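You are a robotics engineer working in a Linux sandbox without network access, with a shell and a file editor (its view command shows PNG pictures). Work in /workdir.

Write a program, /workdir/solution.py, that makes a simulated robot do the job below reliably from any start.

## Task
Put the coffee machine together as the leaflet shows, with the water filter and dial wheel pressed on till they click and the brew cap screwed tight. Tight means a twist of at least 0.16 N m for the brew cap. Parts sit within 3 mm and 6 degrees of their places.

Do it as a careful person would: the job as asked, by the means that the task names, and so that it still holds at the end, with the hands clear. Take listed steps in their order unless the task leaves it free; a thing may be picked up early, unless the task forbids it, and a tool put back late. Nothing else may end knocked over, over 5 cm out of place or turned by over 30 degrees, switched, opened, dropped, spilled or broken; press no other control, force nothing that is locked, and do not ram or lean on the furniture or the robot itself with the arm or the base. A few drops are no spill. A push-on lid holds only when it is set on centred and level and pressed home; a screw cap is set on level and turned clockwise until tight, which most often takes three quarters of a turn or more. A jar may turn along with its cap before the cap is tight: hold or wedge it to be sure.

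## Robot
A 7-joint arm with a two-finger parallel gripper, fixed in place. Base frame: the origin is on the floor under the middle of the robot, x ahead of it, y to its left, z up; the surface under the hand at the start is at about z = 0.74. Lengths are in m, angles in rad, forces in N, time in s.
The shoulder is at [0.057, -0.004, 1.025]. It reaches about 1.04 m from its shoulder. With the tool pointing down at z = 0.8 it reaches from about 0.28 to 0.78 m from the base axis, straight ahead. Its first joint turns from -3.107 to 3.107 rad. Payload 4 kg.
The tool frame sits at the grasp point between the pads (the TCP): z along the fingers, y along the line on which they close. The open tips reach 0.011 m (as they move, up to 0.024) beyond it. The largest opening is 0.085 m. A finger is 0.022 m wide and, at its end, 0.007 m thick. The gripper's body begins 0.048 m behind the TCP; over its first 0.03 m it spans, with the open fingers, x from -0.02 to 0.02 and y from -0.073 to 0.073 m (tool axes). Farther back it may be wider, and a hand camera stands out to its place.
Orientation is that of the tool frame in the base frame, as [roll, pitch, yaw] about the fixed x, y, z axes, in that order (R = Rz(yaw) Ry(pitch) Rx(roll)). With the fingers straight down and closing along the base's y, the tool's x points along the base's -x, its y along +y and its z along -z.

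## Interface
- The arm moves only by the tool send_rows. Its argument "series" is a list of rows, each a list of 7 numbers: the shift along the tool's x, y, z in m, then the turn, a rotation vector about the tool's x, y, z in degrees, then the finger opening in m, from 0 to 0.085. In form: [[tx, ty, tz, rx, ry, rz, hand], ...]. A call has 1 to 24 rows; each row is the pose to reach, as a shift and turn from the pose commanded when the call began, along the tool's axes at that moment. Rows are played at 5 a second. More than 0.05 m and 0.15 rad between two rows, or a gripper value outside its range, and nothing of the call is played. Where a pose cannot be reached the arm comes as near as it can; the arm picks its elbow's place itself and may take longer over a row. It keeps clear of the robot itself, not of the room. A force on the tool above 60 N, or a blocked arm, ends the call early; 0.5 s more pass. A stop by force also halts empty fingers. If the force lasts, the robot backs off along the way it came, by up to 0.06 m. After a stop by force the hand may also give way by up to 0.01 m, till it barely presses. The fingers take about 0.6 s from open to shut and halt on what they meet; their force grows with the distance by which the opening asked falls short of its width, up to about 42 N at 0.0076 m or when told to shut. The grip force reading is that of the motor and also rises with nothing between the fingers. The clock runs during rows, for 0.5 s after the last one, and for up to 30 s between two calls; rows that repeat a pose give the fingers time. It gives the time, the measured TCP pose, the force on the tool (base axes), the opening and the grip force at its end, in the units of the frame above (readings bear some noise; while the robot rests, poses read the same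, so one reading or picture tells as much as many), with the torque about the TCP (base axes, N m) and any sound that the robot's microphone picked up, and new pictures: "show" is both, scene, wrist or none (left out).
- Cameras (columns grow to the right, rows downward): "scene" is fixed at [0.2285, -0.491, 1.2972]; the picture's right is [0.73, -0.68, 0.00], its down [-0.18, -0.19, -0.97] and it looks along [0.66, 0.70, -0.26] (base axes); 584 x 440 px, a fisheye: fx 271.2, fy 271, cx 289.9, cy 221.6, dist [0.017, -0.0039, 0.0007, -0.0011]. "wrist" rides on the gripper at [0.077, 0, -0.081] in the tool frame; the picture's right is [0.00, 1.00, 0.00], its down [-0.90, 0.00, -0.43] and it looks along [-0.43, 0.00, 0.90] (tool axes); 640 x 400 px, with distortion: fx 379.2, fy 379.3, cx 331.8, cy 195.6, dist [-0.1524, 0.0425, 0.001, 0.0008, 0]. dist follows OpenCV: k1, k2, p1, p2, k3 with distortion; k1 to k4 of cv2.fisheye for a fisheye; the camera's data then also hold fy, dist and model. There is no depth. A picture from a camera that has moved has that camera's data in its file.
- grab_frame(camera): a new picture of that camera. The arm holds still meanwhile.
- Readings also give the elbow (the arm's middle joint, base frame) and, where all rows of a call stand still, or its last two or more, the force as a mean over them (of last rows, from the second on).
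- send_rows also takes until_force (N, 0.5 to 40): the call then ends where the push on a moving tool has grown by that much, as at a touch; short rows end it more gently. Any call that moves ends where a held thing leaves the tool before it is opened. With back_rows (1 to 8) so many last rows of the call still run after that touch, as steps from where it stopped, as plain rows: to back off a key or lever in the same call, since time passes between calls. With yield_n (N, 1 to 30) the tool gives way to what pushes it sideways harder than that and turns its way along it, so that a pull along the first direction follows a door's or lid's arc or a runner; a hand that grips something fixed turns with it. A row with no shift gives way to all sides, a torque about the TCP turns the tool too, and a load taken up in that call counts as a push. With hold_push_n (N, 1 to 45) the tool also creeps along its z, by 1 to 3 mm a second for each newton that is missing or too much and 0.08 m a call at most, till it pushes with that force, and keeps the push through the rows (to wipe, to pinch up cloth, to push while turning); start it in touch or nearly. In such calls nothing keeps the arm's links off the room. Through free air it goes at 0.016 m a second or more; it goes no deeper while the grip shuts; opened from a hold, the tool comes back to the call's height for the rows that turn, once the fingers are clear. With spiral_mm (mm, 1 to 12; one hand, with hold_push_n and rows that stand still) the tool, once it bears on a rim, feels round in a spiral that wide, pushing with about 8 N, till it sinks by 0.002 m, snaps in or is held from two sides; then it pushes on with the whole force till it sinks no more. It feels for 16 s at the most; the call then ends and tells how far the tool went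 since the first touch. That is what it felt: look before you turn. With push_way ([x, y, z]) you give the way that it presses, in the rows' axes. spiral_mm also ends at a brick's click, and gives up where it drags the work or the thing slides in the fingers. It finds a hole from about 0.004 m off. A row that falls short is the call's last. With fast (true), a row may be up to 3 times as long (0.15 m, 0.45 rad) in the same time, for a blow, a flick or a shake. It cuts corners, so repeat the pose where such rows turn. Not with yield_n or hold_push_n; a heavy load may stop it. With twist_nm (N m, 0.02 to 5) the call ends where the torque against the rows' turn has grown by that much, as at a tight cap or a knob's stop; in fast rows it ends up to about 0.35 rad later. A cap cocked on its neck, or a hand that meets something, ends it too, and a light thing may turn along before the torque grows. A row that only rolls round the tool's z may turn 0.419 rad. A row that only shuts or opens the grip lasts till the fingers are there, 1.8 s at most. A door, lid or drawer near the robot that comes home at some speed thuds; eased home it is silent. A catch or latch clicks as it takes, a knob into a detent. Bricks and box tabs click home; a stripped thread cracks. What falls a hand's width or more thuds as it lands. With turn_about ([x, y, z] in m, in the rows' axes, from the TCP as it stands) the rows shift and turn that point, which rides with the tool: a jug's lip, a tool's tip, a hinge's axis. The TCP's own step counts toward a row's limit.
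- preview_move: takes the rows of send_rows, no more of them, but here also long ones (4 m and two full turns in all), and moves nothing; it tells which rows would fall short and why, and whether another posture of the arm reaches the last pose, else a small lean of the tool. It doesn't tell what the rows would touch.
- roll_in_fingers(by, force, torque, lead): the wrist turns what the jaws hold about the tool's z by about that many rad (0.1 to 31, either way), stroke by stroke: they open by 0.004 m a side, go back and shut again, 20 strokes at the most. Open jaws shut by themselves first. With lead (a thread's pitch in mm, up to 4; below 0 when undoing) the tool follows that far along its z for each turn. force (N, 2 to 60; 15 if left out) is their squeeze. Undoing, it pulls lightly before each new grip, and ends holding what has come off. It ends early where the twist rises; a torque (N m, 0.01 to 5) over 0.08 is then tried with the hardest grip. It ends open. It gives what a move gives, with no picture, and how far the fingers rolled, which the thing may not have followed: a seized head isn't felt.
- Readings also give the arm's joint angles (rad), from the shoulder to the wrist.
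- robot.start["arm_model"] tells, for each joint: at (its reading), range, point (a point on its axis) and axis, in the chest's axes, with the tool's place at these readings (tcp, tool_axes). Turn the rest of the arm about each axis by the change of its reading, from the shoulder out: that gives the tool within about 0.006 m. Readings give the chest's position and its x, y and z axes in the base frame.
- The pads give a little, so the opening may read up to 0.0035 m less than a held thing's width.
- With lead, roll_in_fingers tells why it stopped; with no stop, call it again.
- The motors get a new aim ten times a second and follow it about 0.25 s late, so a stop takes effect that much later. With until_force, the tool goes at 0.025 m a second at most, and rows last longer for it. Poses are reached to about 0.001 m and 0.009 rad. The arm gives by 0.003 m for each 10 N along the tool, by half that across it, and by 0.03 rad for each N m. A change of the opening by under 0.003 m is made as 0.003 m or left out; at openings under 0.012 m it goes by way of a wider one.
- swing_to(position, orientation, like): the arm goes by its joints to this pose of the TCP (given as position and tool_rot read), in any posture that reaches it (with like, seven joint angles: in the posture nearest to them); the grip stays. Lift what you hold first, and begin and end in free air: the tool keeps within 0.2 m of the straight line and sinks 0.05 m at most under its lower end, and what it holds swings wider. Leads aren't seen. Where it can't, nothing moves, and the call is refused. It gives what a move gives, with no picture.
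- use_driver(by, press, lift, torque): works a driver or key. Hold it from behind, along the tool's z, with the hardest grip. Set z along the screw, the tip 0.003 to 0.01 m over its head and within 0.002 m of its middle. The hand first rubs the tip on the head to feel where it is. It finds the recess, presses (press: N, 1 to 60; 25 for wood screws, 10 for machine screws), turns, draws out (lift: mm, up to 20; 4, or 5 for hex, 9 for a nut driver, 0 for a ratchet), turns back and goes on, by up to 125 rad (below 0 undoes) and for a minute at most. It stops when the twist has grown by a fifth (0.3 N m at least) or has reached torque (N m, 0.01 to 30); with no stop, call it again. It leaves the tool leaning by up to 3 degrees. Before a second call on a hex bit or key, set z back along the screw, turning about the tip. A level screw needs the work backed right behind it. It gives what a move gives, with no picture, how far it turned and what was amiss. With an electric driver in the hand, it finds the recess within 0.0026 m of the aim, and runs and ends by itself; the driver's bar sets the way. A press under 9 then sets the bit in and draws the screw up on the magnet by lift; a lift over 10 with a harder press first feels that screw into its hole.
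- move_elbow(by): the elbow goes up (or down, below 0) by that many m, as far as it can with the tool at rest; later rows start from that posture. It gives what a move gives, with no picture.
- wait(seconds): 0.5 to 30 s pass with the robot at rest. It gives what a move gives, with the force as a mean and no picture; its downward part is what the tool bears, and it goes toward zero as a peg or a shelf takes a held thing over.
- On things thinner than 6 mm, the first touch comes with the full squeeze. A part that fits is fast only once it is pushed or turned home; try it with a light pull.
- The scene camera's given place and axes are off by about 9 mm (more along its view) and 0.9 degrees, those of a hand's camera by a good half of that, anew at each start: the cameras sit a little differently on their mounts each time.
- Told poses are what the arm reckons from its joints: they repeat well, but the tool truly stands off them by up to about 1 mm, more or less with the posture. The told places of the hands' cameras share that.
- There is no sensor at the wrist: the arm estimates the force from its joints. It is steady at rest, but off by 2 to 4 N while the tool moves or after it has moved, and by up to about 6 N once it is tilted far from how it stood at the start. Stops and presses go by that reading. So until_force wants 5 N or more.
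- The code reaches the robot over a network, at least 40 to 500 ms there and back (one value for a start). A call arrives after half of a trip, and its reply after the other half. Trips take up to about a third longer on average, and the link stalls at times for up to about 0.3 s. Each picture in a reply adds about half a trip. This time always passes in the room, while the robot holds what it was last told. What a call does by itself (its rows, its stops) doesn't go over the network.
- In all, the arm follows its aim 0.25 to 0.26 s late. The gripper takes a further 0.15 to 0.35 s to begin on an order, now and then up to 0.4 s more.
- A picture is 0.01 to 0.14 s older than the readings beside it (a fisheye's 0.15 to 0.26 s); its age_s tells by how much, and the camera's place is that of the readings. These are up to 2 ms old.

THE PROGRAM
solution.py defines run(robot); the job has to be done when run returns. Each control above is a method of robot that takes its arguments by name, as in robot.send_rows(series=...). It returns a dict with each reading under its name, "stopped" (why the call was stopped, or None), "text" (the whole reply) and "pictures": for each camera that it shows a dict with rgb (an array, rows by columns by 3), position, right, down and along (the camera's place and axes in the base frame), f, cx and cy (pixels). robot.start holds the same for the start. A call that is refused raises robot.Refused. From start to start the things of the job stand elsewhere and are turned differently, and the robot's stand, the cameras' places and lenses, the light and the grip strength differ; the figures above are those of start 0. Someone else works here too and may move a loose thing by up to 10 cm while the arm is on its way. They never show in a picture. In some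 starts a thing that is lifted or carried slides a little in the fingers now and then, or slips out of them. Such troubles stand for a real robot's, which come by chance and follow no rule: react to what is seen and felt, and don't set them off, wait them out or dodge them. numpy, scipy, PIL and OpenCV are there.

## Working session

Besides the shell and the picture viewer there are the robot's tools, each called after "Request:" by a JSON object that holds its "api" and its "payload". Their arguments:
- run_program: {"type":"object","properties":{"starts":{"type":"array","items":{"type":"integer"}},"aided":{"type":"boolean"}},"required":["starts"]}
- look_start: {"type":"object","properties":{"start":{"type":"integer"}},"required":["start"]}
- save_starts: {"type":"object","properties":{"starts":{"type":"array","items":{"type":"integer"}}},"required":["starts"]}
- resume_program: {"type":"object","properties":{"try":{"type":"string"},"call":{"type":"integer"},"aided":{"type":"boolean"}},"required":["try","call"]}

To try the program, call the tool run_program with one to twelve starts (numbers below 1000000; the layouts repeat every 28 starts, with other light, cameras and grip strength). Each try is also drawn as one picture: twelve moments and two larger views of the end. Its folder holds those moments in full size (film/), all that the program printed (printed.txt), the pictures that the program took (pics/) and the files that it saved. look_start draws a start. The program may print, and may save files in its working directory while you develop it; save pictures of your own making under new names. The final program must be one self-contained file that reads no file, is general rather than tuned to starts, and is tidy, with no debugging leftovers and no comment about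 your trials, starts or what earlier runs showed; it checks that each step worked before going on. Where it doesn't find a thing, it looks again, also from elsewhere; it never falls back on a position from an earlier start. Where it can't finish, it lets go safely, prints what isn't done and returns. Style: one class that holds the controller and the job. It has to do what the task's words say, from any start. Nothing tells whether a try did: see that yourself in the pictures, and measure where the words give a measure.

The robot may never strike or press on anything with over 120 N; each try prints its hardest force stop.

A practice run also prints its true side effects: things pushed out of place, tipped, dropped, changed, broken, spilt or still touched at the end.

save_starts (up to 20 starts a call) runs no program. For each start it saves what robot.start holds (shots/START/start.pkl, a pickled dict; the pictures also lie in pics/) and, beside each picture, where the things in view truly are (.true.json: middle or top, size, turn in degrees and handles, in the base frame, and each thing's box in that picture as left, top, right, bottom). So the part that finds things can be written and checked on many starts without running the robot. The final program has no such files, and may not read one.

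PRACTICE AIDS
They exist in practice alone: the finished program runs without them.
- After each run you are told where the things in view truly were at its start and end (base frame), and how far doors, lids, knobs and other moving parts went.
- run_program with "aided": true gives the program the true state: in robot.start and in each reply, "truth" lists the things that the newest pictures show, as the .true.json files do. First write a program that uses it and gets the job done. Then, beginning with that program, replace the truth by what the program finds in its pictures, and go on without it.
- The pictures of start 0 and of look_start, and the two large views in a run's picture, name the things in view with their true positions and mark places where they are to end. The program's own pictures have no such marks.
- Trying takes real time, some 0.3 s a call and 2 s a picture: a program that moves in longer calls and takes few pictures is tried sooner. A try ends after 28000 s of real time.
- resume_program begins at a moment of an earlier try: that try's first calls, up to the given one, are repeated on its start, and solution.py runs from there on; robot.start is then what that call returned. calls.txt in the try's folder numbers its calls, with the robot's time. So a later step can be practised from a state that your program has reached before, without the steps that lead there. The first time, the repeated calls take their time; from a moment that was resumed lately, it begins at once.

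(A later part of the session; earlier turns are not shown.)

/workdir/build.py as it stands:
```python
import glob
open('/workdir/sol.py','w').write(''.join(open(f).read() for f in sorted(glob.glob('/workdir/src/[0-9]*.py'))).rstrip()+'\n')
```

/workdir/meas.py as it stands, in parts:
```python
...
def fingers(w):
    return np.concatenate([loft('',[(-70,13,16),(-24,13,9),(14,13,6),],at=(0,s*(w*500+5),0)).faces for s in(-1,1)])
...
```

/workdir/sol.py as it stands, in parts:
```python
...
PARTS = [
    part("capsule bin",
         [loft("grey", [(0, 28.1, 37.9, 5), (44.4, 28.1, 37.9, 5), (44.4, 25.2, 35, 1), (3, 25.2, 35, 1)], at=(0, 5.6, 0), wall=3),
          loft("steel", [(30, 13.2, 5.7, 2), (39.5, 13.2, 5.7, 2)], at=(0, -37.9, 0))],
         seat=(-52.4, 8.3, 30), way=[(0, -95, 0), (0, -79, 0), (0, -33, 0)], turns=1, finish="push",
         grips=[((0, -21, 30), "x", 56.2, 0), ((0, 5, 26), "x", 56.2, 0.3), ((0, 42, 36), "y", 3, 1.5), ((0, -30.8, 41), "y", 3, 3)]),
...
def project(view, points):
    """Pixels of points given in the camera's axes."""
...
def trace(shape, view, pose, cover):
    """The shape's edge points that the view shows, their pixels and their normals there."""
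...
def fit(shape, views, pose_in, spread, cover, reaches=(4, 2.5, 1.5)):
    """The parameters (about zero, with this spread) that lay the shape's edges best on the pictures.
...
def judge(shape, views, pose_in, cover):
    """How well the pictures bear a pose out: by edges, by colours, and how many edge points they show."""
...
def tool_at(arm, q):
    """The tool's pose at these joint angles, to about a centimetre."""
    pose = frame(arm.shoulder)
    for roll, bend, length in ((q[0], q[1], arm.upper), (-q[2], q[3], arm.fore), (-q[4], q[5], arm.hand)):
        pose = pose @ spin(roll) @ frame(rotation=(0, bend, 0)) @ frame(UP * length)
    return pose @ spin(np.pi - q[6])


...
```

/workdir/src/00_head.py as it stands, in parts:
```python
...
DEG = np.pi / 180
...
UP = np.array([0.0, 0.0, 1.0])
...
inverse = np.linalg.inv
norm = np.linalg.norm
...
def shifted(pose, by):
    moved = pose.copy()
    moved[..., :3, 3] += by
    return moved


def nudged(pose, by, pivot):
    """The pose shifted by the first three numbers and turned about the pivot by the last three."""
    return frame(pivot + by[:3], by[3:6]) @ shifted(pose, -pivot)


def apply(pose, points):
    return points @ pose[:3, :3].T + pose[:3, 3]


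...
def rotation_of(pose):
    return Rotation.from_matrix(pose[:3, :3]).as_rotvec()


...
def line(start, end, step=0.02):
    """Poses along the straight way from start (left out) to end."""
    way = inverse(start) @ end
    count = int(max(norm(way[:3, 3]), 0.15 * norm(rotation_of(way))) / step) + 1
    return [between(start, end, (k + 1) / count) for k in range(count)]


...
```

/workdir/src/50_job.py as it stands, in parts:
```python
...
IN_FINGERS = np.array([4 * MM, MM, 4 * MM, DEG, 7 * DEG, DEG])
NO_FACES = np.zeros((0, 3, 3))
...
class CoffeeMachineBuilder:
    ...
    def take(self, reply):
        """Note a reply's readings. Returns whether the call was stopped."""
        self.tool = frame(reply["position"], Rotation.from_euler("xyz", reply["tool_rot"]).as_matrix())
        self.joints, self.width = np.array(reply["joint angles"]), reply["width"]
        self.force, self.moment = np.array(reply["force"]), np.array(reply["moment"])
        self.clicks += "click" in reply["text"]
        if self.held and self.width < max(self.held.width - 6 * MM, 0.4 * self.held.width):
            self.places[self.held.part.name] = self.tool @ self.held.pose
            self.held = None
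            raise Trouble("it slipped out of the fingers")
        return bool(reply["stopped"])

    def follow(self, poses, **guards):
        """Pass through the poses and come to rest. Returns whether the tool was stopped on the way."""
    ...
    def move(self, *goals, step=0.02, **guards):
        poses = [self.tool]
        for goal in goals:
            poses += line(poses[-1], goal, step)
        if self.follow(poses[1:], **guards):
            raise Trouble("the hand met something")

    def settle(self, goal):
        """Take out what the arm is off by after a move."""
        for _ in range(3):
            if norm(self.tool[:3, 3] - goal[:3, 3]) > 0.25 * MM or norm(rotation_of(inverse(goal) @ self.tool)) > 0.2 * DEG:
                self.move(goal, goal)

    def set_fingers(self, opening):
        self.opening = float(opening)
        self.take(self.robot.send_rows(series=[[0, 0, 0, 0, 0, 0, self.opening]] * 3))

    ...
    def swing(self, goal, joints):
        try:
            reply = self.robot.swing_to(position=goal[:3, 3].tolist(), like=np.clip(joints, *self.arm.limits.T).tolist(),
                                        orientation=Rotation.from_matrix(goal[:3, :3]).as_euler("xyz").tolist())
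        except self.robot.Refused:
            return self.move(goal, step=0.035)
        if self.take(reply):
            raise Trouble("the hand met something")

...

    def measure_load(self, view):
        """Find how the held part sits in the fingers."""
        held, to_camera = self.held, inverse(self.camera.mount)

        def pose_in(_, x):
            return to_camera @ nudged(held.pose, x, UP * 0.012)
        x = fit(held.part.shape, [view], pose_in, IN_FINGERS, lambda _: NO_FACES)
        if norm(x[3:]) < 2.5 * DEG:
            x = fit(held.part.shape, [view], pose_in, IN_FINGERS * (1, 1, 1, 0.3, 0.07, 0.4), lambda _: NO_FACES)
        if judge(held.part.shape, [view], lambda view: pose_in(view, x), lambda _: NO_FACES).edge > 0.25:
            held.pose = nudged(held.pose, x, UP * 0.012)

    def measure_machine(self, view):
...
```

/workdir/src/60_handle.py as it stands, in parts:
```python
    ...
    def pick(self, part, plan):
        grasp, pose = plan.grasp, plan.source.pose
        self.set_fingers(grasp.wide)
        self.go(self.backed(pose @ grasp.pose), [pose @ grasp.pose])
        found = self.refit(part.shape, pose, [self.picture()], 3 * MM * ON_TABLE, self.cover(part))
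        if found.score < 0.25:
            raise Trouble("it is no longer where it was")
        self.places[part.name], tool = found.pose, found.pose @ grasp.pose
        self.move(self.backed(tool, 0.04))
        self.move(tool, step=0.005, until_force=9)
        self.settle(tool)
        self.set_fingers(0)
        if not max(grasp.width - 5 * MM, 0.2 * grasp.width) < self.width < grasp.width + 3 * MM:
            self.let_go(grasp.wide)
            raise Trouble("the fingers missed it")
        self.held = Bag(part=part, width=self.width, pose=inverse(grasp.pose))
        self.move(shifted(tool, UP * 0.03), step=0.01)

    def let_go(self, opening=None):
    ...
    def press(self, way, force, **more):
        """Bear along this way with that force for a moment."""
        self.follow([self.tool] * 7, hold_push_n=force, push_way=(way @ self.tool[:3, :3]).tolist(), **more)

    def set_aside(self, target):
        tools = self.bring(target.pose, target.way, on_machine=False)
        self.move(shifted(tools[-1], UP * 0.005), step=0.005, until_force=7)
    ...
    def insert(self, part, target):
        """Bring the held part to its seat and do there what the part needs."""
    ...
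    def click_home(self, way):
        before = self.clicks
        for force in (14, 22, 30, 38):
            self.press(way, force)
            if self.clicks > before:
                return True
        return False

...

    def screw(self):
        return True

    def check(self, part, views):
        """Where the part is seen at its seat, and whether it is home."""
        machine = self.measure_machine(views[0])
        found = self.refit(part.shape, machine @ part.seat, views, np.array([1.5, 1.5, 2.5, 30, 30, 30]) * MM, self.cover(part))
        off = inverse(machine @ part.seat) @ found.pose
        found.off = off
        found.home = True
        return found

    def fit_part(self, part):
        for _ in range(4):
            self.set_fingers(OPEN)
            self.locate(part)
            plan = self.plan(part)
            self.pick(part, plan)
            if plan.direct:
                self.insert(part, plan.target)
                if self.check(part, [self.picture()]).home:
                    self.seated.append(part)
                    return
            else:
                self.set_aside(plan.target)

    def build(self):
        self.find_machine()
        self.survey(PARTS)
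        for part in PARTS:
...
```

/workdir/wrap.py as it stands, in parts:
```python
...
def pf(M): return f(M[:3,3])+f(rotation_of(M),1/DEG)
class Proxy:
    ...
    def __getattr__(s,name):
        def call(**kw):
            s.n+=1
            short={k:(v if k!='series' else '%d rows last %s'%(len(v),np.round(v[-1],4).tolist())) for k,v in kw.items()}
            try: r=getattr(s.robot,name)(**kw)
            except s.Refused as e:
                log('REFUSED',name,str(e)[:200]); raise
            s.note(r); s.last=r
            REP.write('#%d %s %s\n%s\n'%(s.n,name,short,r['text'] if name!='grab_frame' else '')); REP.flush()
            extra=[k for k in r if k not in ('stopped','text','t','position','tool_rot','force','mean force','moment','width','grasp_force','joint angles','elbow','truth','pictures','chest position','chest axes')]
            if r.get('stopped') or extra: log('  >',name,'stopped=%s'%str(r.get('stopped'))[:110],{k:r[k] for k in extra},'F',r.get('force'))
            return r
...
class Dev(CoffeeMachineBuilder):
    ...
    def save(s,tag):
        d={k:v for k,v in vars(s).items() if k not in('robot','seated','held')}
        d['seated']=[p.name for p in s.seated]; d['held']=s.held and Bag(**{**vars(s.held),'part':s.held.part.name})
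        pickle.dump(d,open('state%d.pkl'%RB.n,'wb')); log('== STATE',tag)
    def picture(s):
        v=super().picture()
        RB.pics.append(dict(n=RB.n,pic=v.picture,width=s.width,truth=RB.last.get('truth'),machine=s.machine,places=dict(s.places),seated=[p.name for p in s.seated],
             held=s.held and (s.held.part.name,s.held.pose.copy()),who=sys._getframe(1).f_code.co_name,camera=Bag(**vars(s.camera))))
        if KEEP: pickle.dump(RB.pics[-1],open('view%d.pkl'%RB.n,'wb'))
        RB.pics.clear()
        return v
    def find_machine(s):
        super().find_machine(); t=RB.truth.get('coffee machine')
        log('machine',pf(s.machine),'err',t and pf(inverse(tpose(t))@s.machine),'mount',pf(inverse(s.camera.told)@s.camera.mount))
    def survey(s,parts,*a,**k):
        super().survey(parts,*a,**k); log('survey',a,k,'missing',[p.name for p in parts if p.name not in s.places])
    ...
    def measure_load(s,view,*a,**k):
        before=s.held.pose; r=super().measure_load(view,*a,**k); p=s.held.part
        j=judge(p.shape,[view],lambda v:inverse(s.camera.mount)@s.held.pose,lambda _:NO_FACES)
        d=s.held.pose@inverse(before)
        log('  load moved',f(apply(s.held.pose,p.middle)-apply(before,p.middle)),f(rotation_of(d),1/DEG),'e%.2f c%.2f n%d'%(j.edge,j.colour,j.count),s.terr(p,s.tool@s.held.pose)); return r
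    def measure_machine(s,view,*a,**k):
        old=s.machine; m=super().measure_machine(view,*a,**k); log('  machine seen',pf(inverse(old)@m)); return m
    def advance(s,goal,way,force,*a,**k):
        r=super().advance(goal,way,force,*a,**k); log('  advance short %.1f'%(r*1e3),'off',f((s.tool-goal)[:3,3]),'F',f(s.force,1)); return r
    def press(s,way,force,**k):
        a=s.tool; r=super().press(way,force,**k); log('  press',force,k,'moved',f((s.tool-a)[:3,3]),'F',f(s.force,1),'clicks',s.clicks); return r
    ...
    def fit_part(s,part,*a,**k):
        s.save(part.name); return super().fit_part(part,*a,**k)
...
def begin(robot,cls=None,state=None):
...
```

View /workdir/a.png

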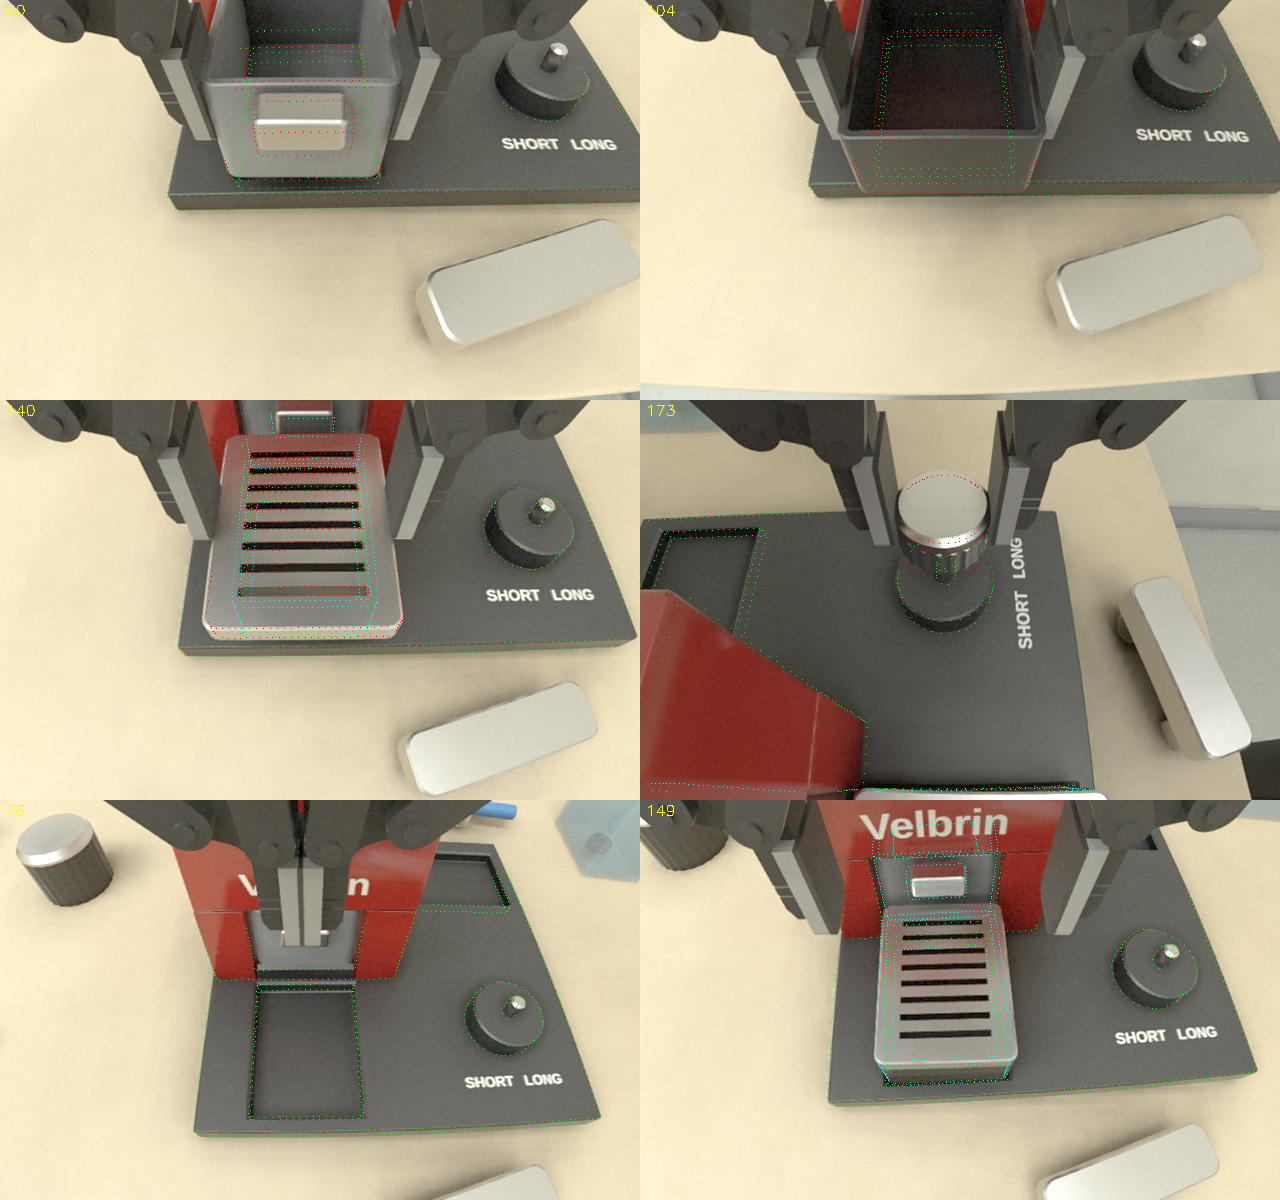

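```bash
cd /workdir && python3 - <<'EOF'
import re
def sub(f,a,b):
    s=open(f).read(); assert s.count(a)==1,(f,a,s.count(a)); open(f,'w').write(s.replace(a,b))
sub('src/00_head.py','''    count = int(max(norm(way[:3, 3]), 0.15 * norm(rotation_of(way))) / step) + 1''','''    count = int(max(norm(way[:3, 3]) / step, norm(rotation_of(way)) / min(7 * step, 0.14))) + 1''')
sub('src/50_job.py','''self.clicks += "click" in reply["text"]''','''self.clicks += "snap" in reply.get("heard", "") or "click" in reply.get("heard", "")''')
sub('src/50_job.py','''            return self.move(goal, step=0.035)
''','''            via = [tool_at(self.arm, q) for q in np.linspace(self.joints, joints, 6)[1:-1]]
            return self.move(*via, goal, step=0.035)
''')
sub('src/50_job.py','''    def measure_load(self, view):
        """Find how the held part sits in the fingers."""
        held, to_camera = self.held, inverse(self.camera.mount)

        def pose_in(_, x):
            return to_camera @ nudged(held.pose, x, UP * 0.012)
        x = fit(held.part.shape, [view], pose_in, IN_FINGERS, lambda _: NO_FACES)
        if norm(x[3:]) < 2.5 * DEG:
            x = fit(held.part.shape, [view], pose_in, IN_FINGERS * (1, 1, 1, 0.3, 0.07, 0.4), lambda _: NO_FACES)
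        if judge(held.part.shape, [view], lambda view: pose_in(view, x), lambda _: NO_FACES).edge > 0.25:
            held.pose = nudged(held.pose, x, UP * 0.012)
''','''    def see_load(self, view, pose, spread):
        """The held part's pose in the fingers as this picture has it, near the given one."""
        to_camera = inverse(self.camera.mount)
        x = fit(self.held.part.shape, [view], lambda _, x: to_camera @ nudged(pose, x, UP * 0.012), spread, lambda _: NO_FACES)
        return nudged(pose, x, UP * 0.012)

    def measure_load(self, view):
        """Find how the held part has slid in the fingers since it was last seen."""
        held = self.held
        seen = self.see_load(view, held.seen, IN_FINGERS)
        before, after = (project(view, apply(inverse(self.camera.mount) @ pose, trace(held.part.shape, view, inverse(self.camera.mount) @ seen, NO_FACES)[0])) for pose in (held.seen, seen))
        self.slid = norm(after - before, axis=1).mean()
        if self.slid > 2.5:
            held.pose, held.seen = seen @ inverse(held.seen) @ held.pose, seen
''')
sub('src/60_handle.py','''        self.move(shifted(tool, UP * 0.03), step=0.01)
''','''        self.held.seen = self.see_load(self.picture(), self.held.pose, IN_FINGERS * (0.4, 1, 0.4, 1, 0.1, 1))
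        self.move(shifted(tool, UP * 0.03), step=0.01)
''')
sub('src/60_handle.py','''push_way=(way @ self.tool[:3, :3]).tolist(), **more)
''','''push_way=(way @ self.tool[:3, :3]).tolist(), **more)
        depth = self.tool
        self.follow([shifted(self.tool, -way * 0.0003 * (force - 3))])
''')
sub('src/60_handle.py','(14, 22, 30, 38)','(12, 16, 20, 24, 28, 32)')
sub('src/60_handle.py','''    def screw(self):
        return True
''','''    def screw(self):
        import wrap
        log, f = wrap.log, wrap.f
        held, width = self.held, self.held.part.grasps[0].width
        pivot = (self.tool @ held.pose)[:3, 3]
        self.press(-UP, 6)
        z0, total = self.tool[2, 3], 0
        for stroke in range(14):
            start = self.tool
            if self.joints[6] < -1.5 and False:
                pass
            poses = [nudged(start, np.array([0, 0, 0, 0, 0, -0.06 * k]), pivot) for k in range(1, 19)]
            stopped = self.follow(poses, hold_push_n=6, push_way=(-UP @ self.tool[:3, :3]).tolist(), twist_nm=0.3)
            turned = -rotation_of(self.tool @ inverse(start))[2]
            total += turned
            log('  stroke turned %.0f total %.0f dz %.1f' % (turned / DEG, total / DEG, (self.tool[2, 3] - z0) * 1e3), 'M', f(self.moment, 1, 2), 'F', f(self.force, 1), 'q7 %.2f' % self.joints[6], stopped)
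            if stopped:
                self.follow([self.tool] * 3)
                log('  rest M', f(self.moment, 1, 2))
                return True
            self.held = None
            self.follow([shifted(self.tool, UP * 0.001)])
            self.set_fingers(width + 0.012)
            log('  open M', f(self.moment, 1, 2))
            self.move(nudged(self.tool, np.array([0, 0, 0, 0, 0, turned]), pivot))
            self.set_fingers(0)
            self.held = held
        return True
''')
sub('wrap.py',"'chest position','chest axes')]","'chest position','chest axes','taken','stopped in row') and not k.startswith('joints allow') and not k.startswith('stopped in')]")
sub('wrap.py',"str(r.get('stopped'))[:110]","str(r.get('stopped'))[:60]")
sub('wrap.py',"log('REFUSED',name,str(e)[:200])","log('REFUSED',name,str(e)[:200],{k:np.round(v,3).tolist() for k,v in kw.items() if k!='series'})")
sub('wrap.py',"'e%.2f c%.2f n%d'%(j.edge,j.colour,j.count)","'px%.1f e%.2f c%.2f n%d'%(s.slid,j.edge,j.colour,j.count)")
sub('wrap.py',"    def advance(s","""    def settle(s,goal):
        a=s.tool; super().settle(goal); log('  settle',pf(inverse(goal)@a),'->',pf(inverse(goal)@s.tool))
    def advance(s""")
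EOF
cat > solution.py <<'EOF'
import sys
sys.path.insert(0,'/workdir')
def run(robot):
    import wrap, traceback
    from wrap import log, PARTS, Trouble
    B=wrap.begin(robot)
    B.find_machine(); B.survey(PARTS)
    for part in PARTS:
        for k in range(3):
            try: B.fit_part(part); break
            except Trouble:
                B.save('trouble')
                if B.held: return
        else: break
    B.save('end')
EOF
python3 build.py
```

```text
(no output)
```

Request:
{"api": "run_program", "payload": {"starts": [0,2,3,4], "aided": true}}

```text
start 0: the program ran to its end; ended at 124 s after 60 calls; force stops 0; side effects: coffee bin is still touched; picture: runs/010_start0/film.png
truly, at the start (base frame, m): coffee machine middle [0.426, -0.056, 0.811], turned -71.0 degrees; capsule bin middle [0.395, 0.453, 0.762], turned 109.0 degrees; drip cup middle [0.442, 0.184, 0.756], turned -113.0 degrees; drip grid middle [0.448, 0.316, 0.747], turned 79.0 degrees; water tank middle [0.503, -0.27, 0.797], turned 11.0 degrees; tank lid middle [0.47, -0.477, 0.752], turned 119.0 degrees; brew chamber middle [0.612, 0.344, 0.764], turned -76.0 degrees; coffee capsule middle [0.315, 0.149, 0.755], turned 47.0 degrees; coffee spout middle [0.587, -0.385, 0.756], turned 112.0 degrees; water filter middle [0.315, -0.28, 0.758], turned -76.0 degrees; brew cap middle [0.653, 0.116, 0.766], turned 59.0 degrees; dial wheel middle [0.495, -0.387, 0.749], turned 15.0 degrees; leaflet middle [0.81, 0.222, 0.873], turned -91.0 degrees
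truly, at the end (base frame, m): coffee machine middle [0.426, -0.056, 0.811], turned -71.0 degrees; capsule bin middle [0.327, -0.035, 0.792], turned -71.0 degrees; drip cup middle [0.442, 0.184, 0.756], turned -113.0 degrees; drip grid middle [0.448, 0.316, 0.747], turned 79.0 degrees; water tank middle [0.503, -0.27, 0.797], turned 11.0 degrees; tank lid middle [0.47, -0.477, 0.752], turned 119.0 degrees; brew chamber middle [0.612, 0.344, 0.764], turned -76.0 degrees; coffee capsule middle [0.315, 0.149, 0.755], turned 47.0 degrees; coffee spout middle [0.587, -0.385, 0.756], turned 112.0 degrees; water filter middle [0.315, -0.28, 0.758], turned -76.0 degrees; brew cap middle [0.653, 0.116, 0.766], turned 59.0 degrees; dial wheel middle [0.495, -0.387, 0.749], turned 15.0 degrees

start 2: the program ran to its end; ended at 413 s after 218 calls; force stops 0; side effects: none; picture: runs/010_start2/film.png
truly, at the start (base frame, m): coffee machine middle [0.463, -0.083, 0.811], turned -90.0 degrees; capsule bin middle [0.346, 0.097, 0.762], turned 118.0 degrees; drip cup middle [0.611, 0.341, 0.756], turned -16.0 degrees; drip grid middle [0.388, 0.228, 0.747], turned -20.0 degrees; water tank middle [0.599, -0.312, 0.797], turned -5.0 degrees; tank lid middle [0.58, -0.417, 0.752], turned 150.0 degrees; brew chamber middle [0.692, -0.053, 0.764], turned 136.0 degrees; coffee capsule middle [0.31, 0.273, 0.755], turned 119.0 degrees; coffee spout middle [0.306, -0.105, 0.756], turned 14.0 degrees; water filter middle [0.632, -0.18, 0.758], turned -96.0 degrees; brew cap middle [0.554, 0.16, 0.766], turned 59.0 degrees; dial wheel middle [0.337, -0.334, 0.749], turned -116.0 degrees
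truly, at the end (base frame, m): coffee machine middle [0.463, -0.083, 0.811], turned -90.0 degrees; capsule bin middle [0.473, -0.032, 0.79], turned -90.0 degrees; drip cup middle [0.396, -0.031, 0.763], turned -90.0 degrees; drip grid middle [0.396, -0.031, 0.78], turned -91.0 degrees; water tank middle [0.54, -0.297, 0.797], turned -5.0 degrees; tank lid middle [0.58, -0.417, 0.752], turned 150.0 degrees; brew chamber middle [0.692, -0.053, 0.764], turned 136.0 degrees; coffee capsule middle [0.31, 0.273, 0.755], turned 119.0 degrees; coffee spout middle [0.306, -0.105, 0.756], turned 14.0 degrees; water filter middle [0.632, -0.18, 0.758], turned -96.0 degrees; brew cap middle [0.554, 0.16, 0.766], turned 59.0 degrees; dial wheel middle [0.407, -0.146, 0.78], turned -116.0 degrees

start 3: the program ran to its end; ended at 761 s after 388 calls; force stops 0; side effects: coffee chamber is still touched; picture: runs/010_start3/film.png
truly, at the start (base frame, m): coffee machine middle [0.34, 0.408, 0.811], turned -42.0 degrees; capsule bin middle [0.035, 0.515, 0.762], turned 66.0 degrees; drip cup middle [0.173, 0.49, 0.756], turned -18.0 degrees; drip grid middle [0.0, 0.649, 0.747], turned -34.0 degrees; water tank middle [0.603, 0.398, 0.797], turned -150.0 degrees; tank lid middle [0.688, 0.098, 0.752], turned -179.0 degrees; coffee capsule middle [0.239, 0.708, 0.755], turned -166.0 degrees; coffee spout middle [0.473, 0.28, 0.756], turned -112.0 degrees; water filter middle [0.538, 0.218, 0.758], turned -125.0 degrees; brew cap middle [0.134, 0.631, 0.766], turned -26.0 degrees; dial wheel middle [0.619, 0.274, 0.749], turned -9.0 degrees
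truly, at the end (base frame, m): coffee machine middle [0.34, 0.408, 0.811], turned -42.0 degrees; capsule bin middle [0.307, 0.45, 0.79], turned -42.0 degrees; drip cup middle [0.256, 0.394, 0.763], turned 138.0 degrees; drip grid middle [0.257, 0.394, 0.78], turned 138.0 degrees; water tank middle [0.432, 0.423, 0.804], turned 138.0 degrees; tank lid middle [0.432, 0.423, 0.868], turned 138.0 degrees; brew chamber middle [0.351, 0.493, 0.919], turned 75.0 degrees; coffee capsule middle [0.239, 0.708, 0.755], turned -166.0 degrees; coffee spout middle [0.473, 0.28, 0.756], turned -112.0 degrees; water filter middle [0.432, 0.423, 0.801], turned 93.0 degrees; brew cap middle [0.134, 0.631, 0.766], turned -26.0 degrees; dial wheel middle [0.349, 0.325, 0.78], turned -22.0 degrees; leaflet middle [0.431, 0.781, 0.873], turned -45.0 degrees

start 4: the program ran to its end; ended at 983 s after 436 calls; force stops 0; side effects: coffee chamber is still touched; picture: runs/010_start4/film.png
truly, at the start (base frame, m): coffee machine middle [0.428, 0.418, 0.811], turned 45.0 degrees; capsule bin middle [0.139, 0.412, 0.762], turned -84.0 degrees; drip cup middle [0.289, 0.658, 0.756], turned -170.0 degrees; drip grid middle [0.095, 0.758, 0.747], turned 78.0 degrees; water tank middle [0.725, 0.426, 0.797], turned 109.0 degrees; tank lid middle [0.454, 0.187, 0.752], turned -39.0 degrees; brew chamber middle [0.191, 0.537, 0.764], turned 135.0 degrees; coffee capsule middle [0.047, 0.647, 0.755], turned 72.0 degrees; coffee spout middle [0.555, 0.278, 0.756], turned 179.0 degrees; water filter middle [0.626, 0.224, 0.758], turned 171.0 degrees; brew cap middle [0.041, 0.508, 0.766], turned -162.0 degrees; dial wheel middle [0.673, 0.119, 0.749], turned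 0.0 degrees
truly, at the end (base frame, m): coffee machine middle [0.428, 0.418, 0.811], turned 45.0 degrees; drip grid middle [0.44, 0.333, 0.78], turned -135.0 degrees; water tank middle [0.419, 0.51, 0.804], turned -135.0 degrees; tank lid middle [0.418, 0.51, 0.868], turned 45.0 degrees; brew chamber middle [0.341, 0.43, 0.924], turned -178.0 degrees; coffee capsule middle [0.047, 0.647, 0.755], turned 72.0 degrees; coffee spout middle [0.555, 0.278, 0.756], turned 179.0 degrees; water filter middle [0.419, 0.51, 0.801], turned -28.0 degrees; brew cap middle [0.041, 0.508, 0.766], turned -162.0 degrees; dial wheel middle [0.512, 0.423, 0.78], turned 166.0 degrees; leaflet middle [0.405, 0.842, 0.873], turned -44.0 degrees
```

```bash
cd /workdir; echo --- 0; tail -n +3 runs/010_start0/log.txt | cut -c1-170; echo --- 2;  tail -n 22 runs/010_start2/log.txt | cut -c1-170; echo --- 3; grep -v settle runs/010_start3/log.txt | cut -c1-150
```

```text
--- 0
  35    68 == STATE capsule bin
  43    90 located capsule bin [395 454 740] err[-0.1 0.7 0.2] yaw0.8 tilt0
  43    90 plan w56 lean-0 at[-0 -21 18] g0.0 s0.0 t2.4 2s
  53   108   settle [0.3 -0.9 0.4][0.0 -0.1 0.1] -> [-0.3 0.1 0.4][-0.2 0.3 0.3]
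  56   112 picked width 56.0 force 41.7
  60   124   load moved [0.8 0.1 0.1] [-0.1 1.9 -0.4] px2.6 e0.11 c0.94 n173 err[-1.2 0.6 0.4] yaw0.5 tilt2
  60   124   machine seen [-0.9 0.5 0.3][-0.0 -0.0 0.0]
  60   124 !! TROUBLE it sits askew in the fingers in bring < insert < fit_part
  60   124 == STATE trouble
--- 2
 180   348   advance short 8.9 off [-0.9 0.6 8.9] F [-5.1 1.9 2.8]
 182   351   press 12 {} moved [0.0 0.0 -0.1] F [-6.5 2.8 7.3] clicks 0
 184   354   press 16 {} moved [-0.2 0.1 -8.1] F [-5.5 3.0 8.1] clicks 0
 185   356   > send_rows stopped=None {'heard': 'snap'} F [-8.3, 3.8, 20.2]
 186   357   press 20 {} moved [-0.1 0.4 -1.1] F [-6.5 3.5 8.5] clicks 1
 186   357   letgo at [-0.1 -0.1 -0.1][-0.1 -0.1 90.2] F [-6.5 3.5 8.5]
 189   361   machine seen [0.5 0.6 0.4][-0.1 0.0 0.3]
 189   361   check dial wheel [-0.8 -0.4 0.9][0.2 -0.8 0.0] e0.62 c0.67 n134 True TRUE c[63 -56 40] exp[63 -56 40] ft[30 49] yaw-26 tilt0
 189   361 == STATE water tank
 195   371 located water tank [600 -312 740] err[1.0 -0.2 0.4] yaw-0.1 tilt0
 195   371 plan w58 lean-0 at[0 -0 82] g0.0 s0.0 t0.1 0s
 198   375 !! TROUBLE it is no longer where it was in pick < pick < fit_part
 198   375 == STATE trouble
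 198   375 == STATE water tank
 213   406 located water tank [541 -297 855] err[0.6 0.3 0.4] yaw-0.2 tilt0
 213   406 !! TROUBLE no grasp is free in plan < plan < fit_part
 213   406 == STATE trouble
 213   406 == STATE water tank
 218   413 located water tank [541 -297 855] err[0.6 0.4 0.4] yaw-0.2 tilt0
 218   413 !! TROUBLE no grasp is free in plan < plan < fit_part
 218   413 == STATE trouble
 218   413 == STATE end
--- 3
  22    39 machine [340.8 409.3 740.0][0.0 0.0 -42.4] err [-0.2 1.5 0.0][0.0 0.0 -0.4] mount [2.2 2.0 6.1][-0.1 0.1 0.3]
  39    73 survey () {} missing []
  39    73 == STATE capsule bin
  45    94 REFUSED swing_to it found no way there; nothing moved {'position': [0.024, 0.471, 0.967], 'like': [1.714, 0.278, 0.0, 1.855, 0.155, 0.717, 
  47    97 located capsule bin [34 515 740] err[-0.5 0.2 0.2] yaw-0.4 tilt0
  47    97 plan w56 lean-10 at[0 -20 22] g0.1 s0.1 t0.4 1s
  59   118 picked width 56.0 force 40.5
  63   127   load moved [0.0 0.0 0.0] [0.0 0.0 0.0] px0.9 e0.40 c0.83 n313 err[0.7 0.1 -0.2] yaw-0.5 tilt0
  63   127   machine seen [0.6 -0.3 0.3][0.0 0.0 -0.1]
  68   134   > send_rows stopped=stopped in row 6: the force on the tool changed by as much a {} F [-0.1, -1.0, -1.8]
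  68   134   advance short 43.4 off [-29.3 -32.0 -0.5] F [-0.1 -1.0 -1.8]
  69   140   > send_rows stopped=stopped in row 8: it sank and bears again, or is held from t {'the tool went since the first touch': [0.035, 0.0391, 
  70   141   press 9 {'spiral_mm': 4} moved [34.4 37.8 0.0] F [-0.7 -1.0 -1.6] clicks 0
  70   141   letgo at [0.3 -26.6 -0.8][-1.5 0.0 0.3] F [-0.7 -1.0 -1.6]
  77   154   > send_rows stopped=stopped in row 5: the force on the tool changed by as much a {} F [0.4, -4.4, -0.5]
  77   154   advance short 7.5 off [-4.9 -5.7 0.5] F [0.4 -4.4 -0.5]
  80   156   machine seen [0.5 -0.4 0.5][0.1 -0.0 -0.0]
  80   156   check capsule bin [0.2 -0.6 0.3][0.1 -0.0 -0.3] e0.41 c0.25 n13 True TRUE c[-53 9 50] exp[-52 8 52] ft[28 73] yaw0 tilt0
  80   156 == STATE drip cup
  89   171 located drip cup [174 490 740] err[0.8 0.3 -0.3] yaw-0.0 tilt0
  89   171 plan w58 lean5 at[0 20 18] g0.7 s0.3 t0.5 3s
  99   190 picked width 58.0 force 40.7
 103   203   load moved [0.0 0.0 0.0] [-0.0 0.0 0.0] px0.5 e0.38 c0.77 n186 err[0.7 0.2 0.0] yaw-0.4 tilt0
 103   203   machine seen [0.8 -0.3 0.3][0.0 -0.0 -0.1]
 108   212   advance short -0.5 off [-0.4 -0.4 -0.5] F [-0.5 -1.5 -0.6]
 108   212   letgo at [0.7 -0.7 -0.3][-0.1 0.0 180.0] F [-0.5 -1.5 -0.6]
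 111   215   machine seen [0.8 -0.6 0.1][-0.0 0.0 -0.0]
 111   215   check drip cup [-0.0 0.3 -0.3][0.4 -0.1 -0.0] e0.66 c0.97 n409 True TRUE c[-52 -67 23] exp[-52 -67 24] ft[7 39] yaw-180 tilt0
 111   215 == STATE drip grid
 114   219 REFUSED swing_to it found no way there; nothing moved {'position': [-0.08, 0.624, 0.965], 'like': [1.972, 0.904, -0.0, 0.772, 0.381, 1.519,
 121   230 located drip grid [-0 649 740] err[-0.0 0.2 0.0] yaw-0.3 tilt0
 121   230 plan w58 lean-0 at[0 0 11] g0.9 s0.1 t0.8 3s
 132   251   > send_rows stopped=stopped in row 3: the held thing left the tool; the commande {} F [-1.2, -2.7, 2.8]
 134   255 !! TROUBLE the fingers missed it in pick < pick < fit_part
 134   255 == STATE trouble
 134   255 == STATE drip grid
 137   258 REFUSED swing_to it found no way there; nothing moved {'position': [-0.081, 0.623, 0.965], 'like': [1.974, 0.904, 0.0, 0.772, 0.381, 1.52, 
 144   270 located drip grid [10 644 740] err[-7.1 5.8 0.0] yaw-0.3 tilt0
 144   270 plan w58 lean-0 at[0 0 11] g0.9 s0.1 t0.8 3s
 157   293 picked width 58.0 force 40.4
 161   307   load moved [0.0 0.0 0.0] [0.0 -0.0 -0.0] px0.4 e0.19 c0.33 n775 err[-0.2 0.4 0.1] yaw-0.2 tilt0
 161   307   machine seen [0.9 -0.5 0.2][0.0 -0.0 -0.1]
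 166   315   advance short -0.3 off [-0.6 -0.4 -0.3] F [0.0 -1.9 1.3]
 166   315   letgo at [0.5 -1.2 -0.2][0.1 0.3 179.7] F [0.0 -1.9 1.3]
 169   318   machine seen [0.2 -0.7 0.2][0.0 0.0 -0.0]
 169   318   check drip grid [-0.0 -0.1 1.7][-0.7 0.1 -0.2] e0.96 c0.48 n823 True TRUE c[-53 -67 40] exp[-52 -67 40] ft[33 47] yaw-180 tilt0
 169   318 == STATE dial wheel
 178   339 located dial wheel [620 274 740] err[0.8 0.5 0.5] tilt0
 178   339 plan w32 lean-0 at[0 -0 8] g0.4 s0.3 t0.3 5s
 191   369 picked width 32.1 force 40.6
 195   376   load moved [0.0 0.0 0.0] [0.0 -0.0 -0.0] px0.3 e0.21 c0.59 n70 err[0.5 0.2 -0.5] tilt0
 195   376   machine seen [0.1 0.7 0.7][0.0 -0.1 -0.0]
 200   383   > send_rows stopped=stopped in row 6: the force on the tool changed by as much a {} F [-0.2, -1.7, -1.7]
 200   383   advance short 9.0 off [0.7 -0.0 9.0] F [-0.2 -1.7 -1.7]
 202   386   press 12 {} moved [-0.7 -0.6 -8.7] F [-2.0 -4.0 6.7] clicks 0
 204   389   press 16 {} moved [0.0 0.0 0.0] F [-2.4 -4.5 8.8] clicks 0
 206   392   press 20 {} moved [-0.1 0.0 0.0] F [-1.3 -3.8 8.8] clicks 0
 207   394   > send_rows stopped=None {'heard': 'snap'} F [-5.2, -7.7, 22.8]
 208   396   press 24 {} moved [0.0 -0.3 -1.4] F [-3.1 -5.2 10.5] clicks 1
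 208   396   letgo at [0.7 -0.1 -0.4][-0.3 -0.1 89.9] F [-3.1 -5.2 10.5]
 211   400   machine seen [0.1 0.7 0.9][0.1 -0.1 -0.0]
 211   400   check dial wheel [0.2 -0.1 0.8][0.1 -0.5 -0.0] e0.67 c0.68 n134 True TRUE c[62 -56 40] exp[63 -56 40] ft[30 49] yaw20 tilt0
 211   400 == STATE water tank
 217   410 located water tank [603 399 740] err[0.2 0.6 0.4] yaw-0.7 tilt0
 217   410 plan w58 lean-0 at[0 -0 82] g0.0 s0.0 t0.1 0s
 228   425 picked width 58.0 force 41.0
 232   434   load moved [0.0 0.0 0.0] [0.0 0.0 0.0] px1.1 e0.49 c0.75 n245 err[-0.2 0.4 0.0] yaw-0.7 tilt0
 232   434   machine seen [-0.5 0.2 0.4][-0.0 0.0 -0.0]
 237   441   advance short -0.9 off [-0.2 0.0 -0.9] F [-1.4 -1.5 -0.6]
 237   441   letgo at [-0.6 -0.5 -0.6][-0.3 -0.0 0.4] F [-1.4 -1.5 -0.6]
 240   445   machine seen [-0.7 0.1 0.3][0.1 -0.0 -0.0]
 240   445   check water tank [-0.5 1.7 -1.1][0.7 0.1 0.6] e0.80 c0.66 n546 True TRUE c[59 72 64] exp[59 72 65] ft[7 122] yaw-180 tilt0
 240   445 == STATE water filter
 249   457 located water filter [568 259 758] err[1.4 1.0 0.0] tilt90
 249   457 plan w36 lean-45 at[0 3 33] g0.4 s1.7 t1.2 STAGE 3s
 262   481 picked width 36.0 force 40.6
 266   498   load moved [0.0 0.0 0.0] [0.0 0.0 0.0] px0.5 e0.38 c0.46 n106 err[1.0 -0.2 -1.2] tilt0
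 268   502   advance short -0.5 off [-0.2 0.1 -0.5] F [0.4 -2.0 1.5]
 268   502   letgo at [262.1 -143.5 -11.5][-0.0 -0.2 42.3] F [0.4 -2.0 1.5]
 278   524 located water filter [531 140 740] err[0.6 1.4 -0.2] tilt0
 278   524 plan w14 lean-0 at[0 -0 82] g0.1 s0.0 t0.3 2s
 290   544 picked width 13.6 force 40.5
 294   556   load moved [0.0 0.0 0.0] [0.0 -0.0 -0.0] px0.3 e0.70 c0.95 n152 err[-0.2 -0.1 -0.5] tilt0
 294   556   machine seen [-0.3 0.3 0.2][-0.0 -0.1 -0.0]
 299   567   advance short 0.5 off [-0.3 0.3 0.5] F [0.9 -0.3 2.2]
 301   570   press 12 {} moved [0.1 0.0 -0.2] F [-0.1 -1.5 7.2] clicks 1
 303   574   press 16 {} moved [0.6 0.5 0.0] F [0.6 -1.0 9.4] clicks 1
 304   576   > send_rows stopped=None {'heard': 'snap'} F [-3.7, -4.1, 18.6]
 305   577   press 20 {} moved [-0.4 -0.4 -0.8] F [-1.6 -2.9 10.9] clicks 2
 305   577   letgo at [-0.3 1.9 -0.3][0.7 -0.2 -0.2] F [-1.6 -2.9 10.9]
 308   581   machine seen [-0.4 0.3 0.0][-0.1 -0.0 -0.1]
 308   581   check water filter [0.1 0.0 1.6][-0.5 0.0 -0.0] e0.61 c0.77 n236 True TRUE c[59 72 61] exp[59 72 60] ft[11 110] yaw135 tilt0
 308   581 == STATE tank lid
 315   589 located tank lid [688 98 740] err[0.5 0.5 0.6] yaw-0.4 tilt0
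 315   589 plan w14 lean-0 at[0 -0 12] g0.1 s0.1 t0.2 0s
 326   604 picked width 14.0 force 40.9
 330   613   load moved [0.0 0.0 0.0] [0.0 0.0 0.0] px0.6 e0.45 c0.91 n136 err[0.1 0.2 -0.6] yaw-0.3 tilt0
 330   613   machine seen [-0.8 0.1 0.1][-0.0 0.0 -0.0]
 335   620   advance short -0.6 off [-0.0 0.2 -0.6] F [-0.6 -2.2 0.4]
 335   620   letgo at [-0.9 0.2 -0.6][-0.0 0.1 0.1] F [-0.6 -2.2 0.4]
 338   623   machine seen [-0.6 -0.0 0.2][0.0 -0.0 0.0]
 338   623   check tank lid [0.1 1.1 0.1][0.0 0.1 -0.4] e0.80 c0.96 n247 True TRUE c[58 73 128] exp[59 72 129] ft[116 141] yaw-180 tilt0
 338   623 == STATE brew chamber
 344   632 located brew chamber [286 640 740] err[0.7 0.9 0.0] tilt0
 344   632 plan w44 lean-0 at[0 0 44] g0.9 s0.0 t0.5 11s
 356   661 picked width 44.0 force 40.6
 360   666   load moved [0.0 0.0 0.0] [0.0 -0.0 -0.0] px0.3 e0.35 c0.47 n236 err[0.8 0.6 -0.5] tilt0
 360   666   machine seen [-0.2 -0.4 0.2][-0.0 -0.0 -0.0]
 365   676   > send_rows stopped=stopped in row 22: the force on the tool changed by as much  {} F [-0.7, -0.9, 0.7]
 365   676   advance short 5.7 off [0.1 -0.2 5.7] F [-0.7 -0.9 0.7]
 366   693   > send_rows stopped=None {'the tool went since the first touch': [0.0, -0.0006, 0.0]} F [-4.4, 0.0, 7.0]
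 367   694   press 9 {'spiral_mm': 4} moved [0.1 -0.5 -0.1] F [-4.4 1.3 4.3] clicks 2
 370   698   load moved [0.0 0.0 0.0] [0.0 -0.0 -0.0] px1.1 e0.36 c0.52 n236 err[0.4 0.8 0.2] tilt1
 370   698   machine seen [-0.5 -0.3 0.4][-0.0 -0.0 0.0]
 375   708   > send_rows stopped=stopped in row 22: the force on the tool changed by as much  {} F [-1.1, -0.8, 0.2]
 375   708   advance short 5.3 off [-0.1 0.1 5.3] F [-1.1 -0.8 0.2]
 376   726   > send_rows stopped=None {'the tool went since the first touch': [0.0003, -0.001, -0.0001]} F [-2.2, -0.2, 7.0]
 377   727   press 9 {'spiral_mm': 4} moved [0.5 -0.8 0.0] F [-2.7 -0.3 4.8] clicks 2
 380   730   load moved [0.0 0.0 0.0] [0.0 -0.0 -0.0] px1.0 e0.34 c0.52 n236 err[0.8 1.2 -0.8] tilt1
 380   730   machine seen [-0.5 -0.3 0.3][-0.0 -0.0 0.0]
 385   741   advance short 5.5 off [-0.3 0.6 5.5] F [-1.8 -2.0 7.4]
 386   758   > send_rows stopped=None {'the tool went since the first touch': [0.0008, -0.0013, 0.0001]} F [-2.7, 2.2, 8.7]
 387   758   press 9 {'spiral_mm': 4} moved [0.7 -1.5 0.1] F [-2.3 2.6 6.3] clicks 2
 388   761 !! TROUBLE it would not go in in insert < fit_part < fit_part
 388   761 == STATE trouble
```

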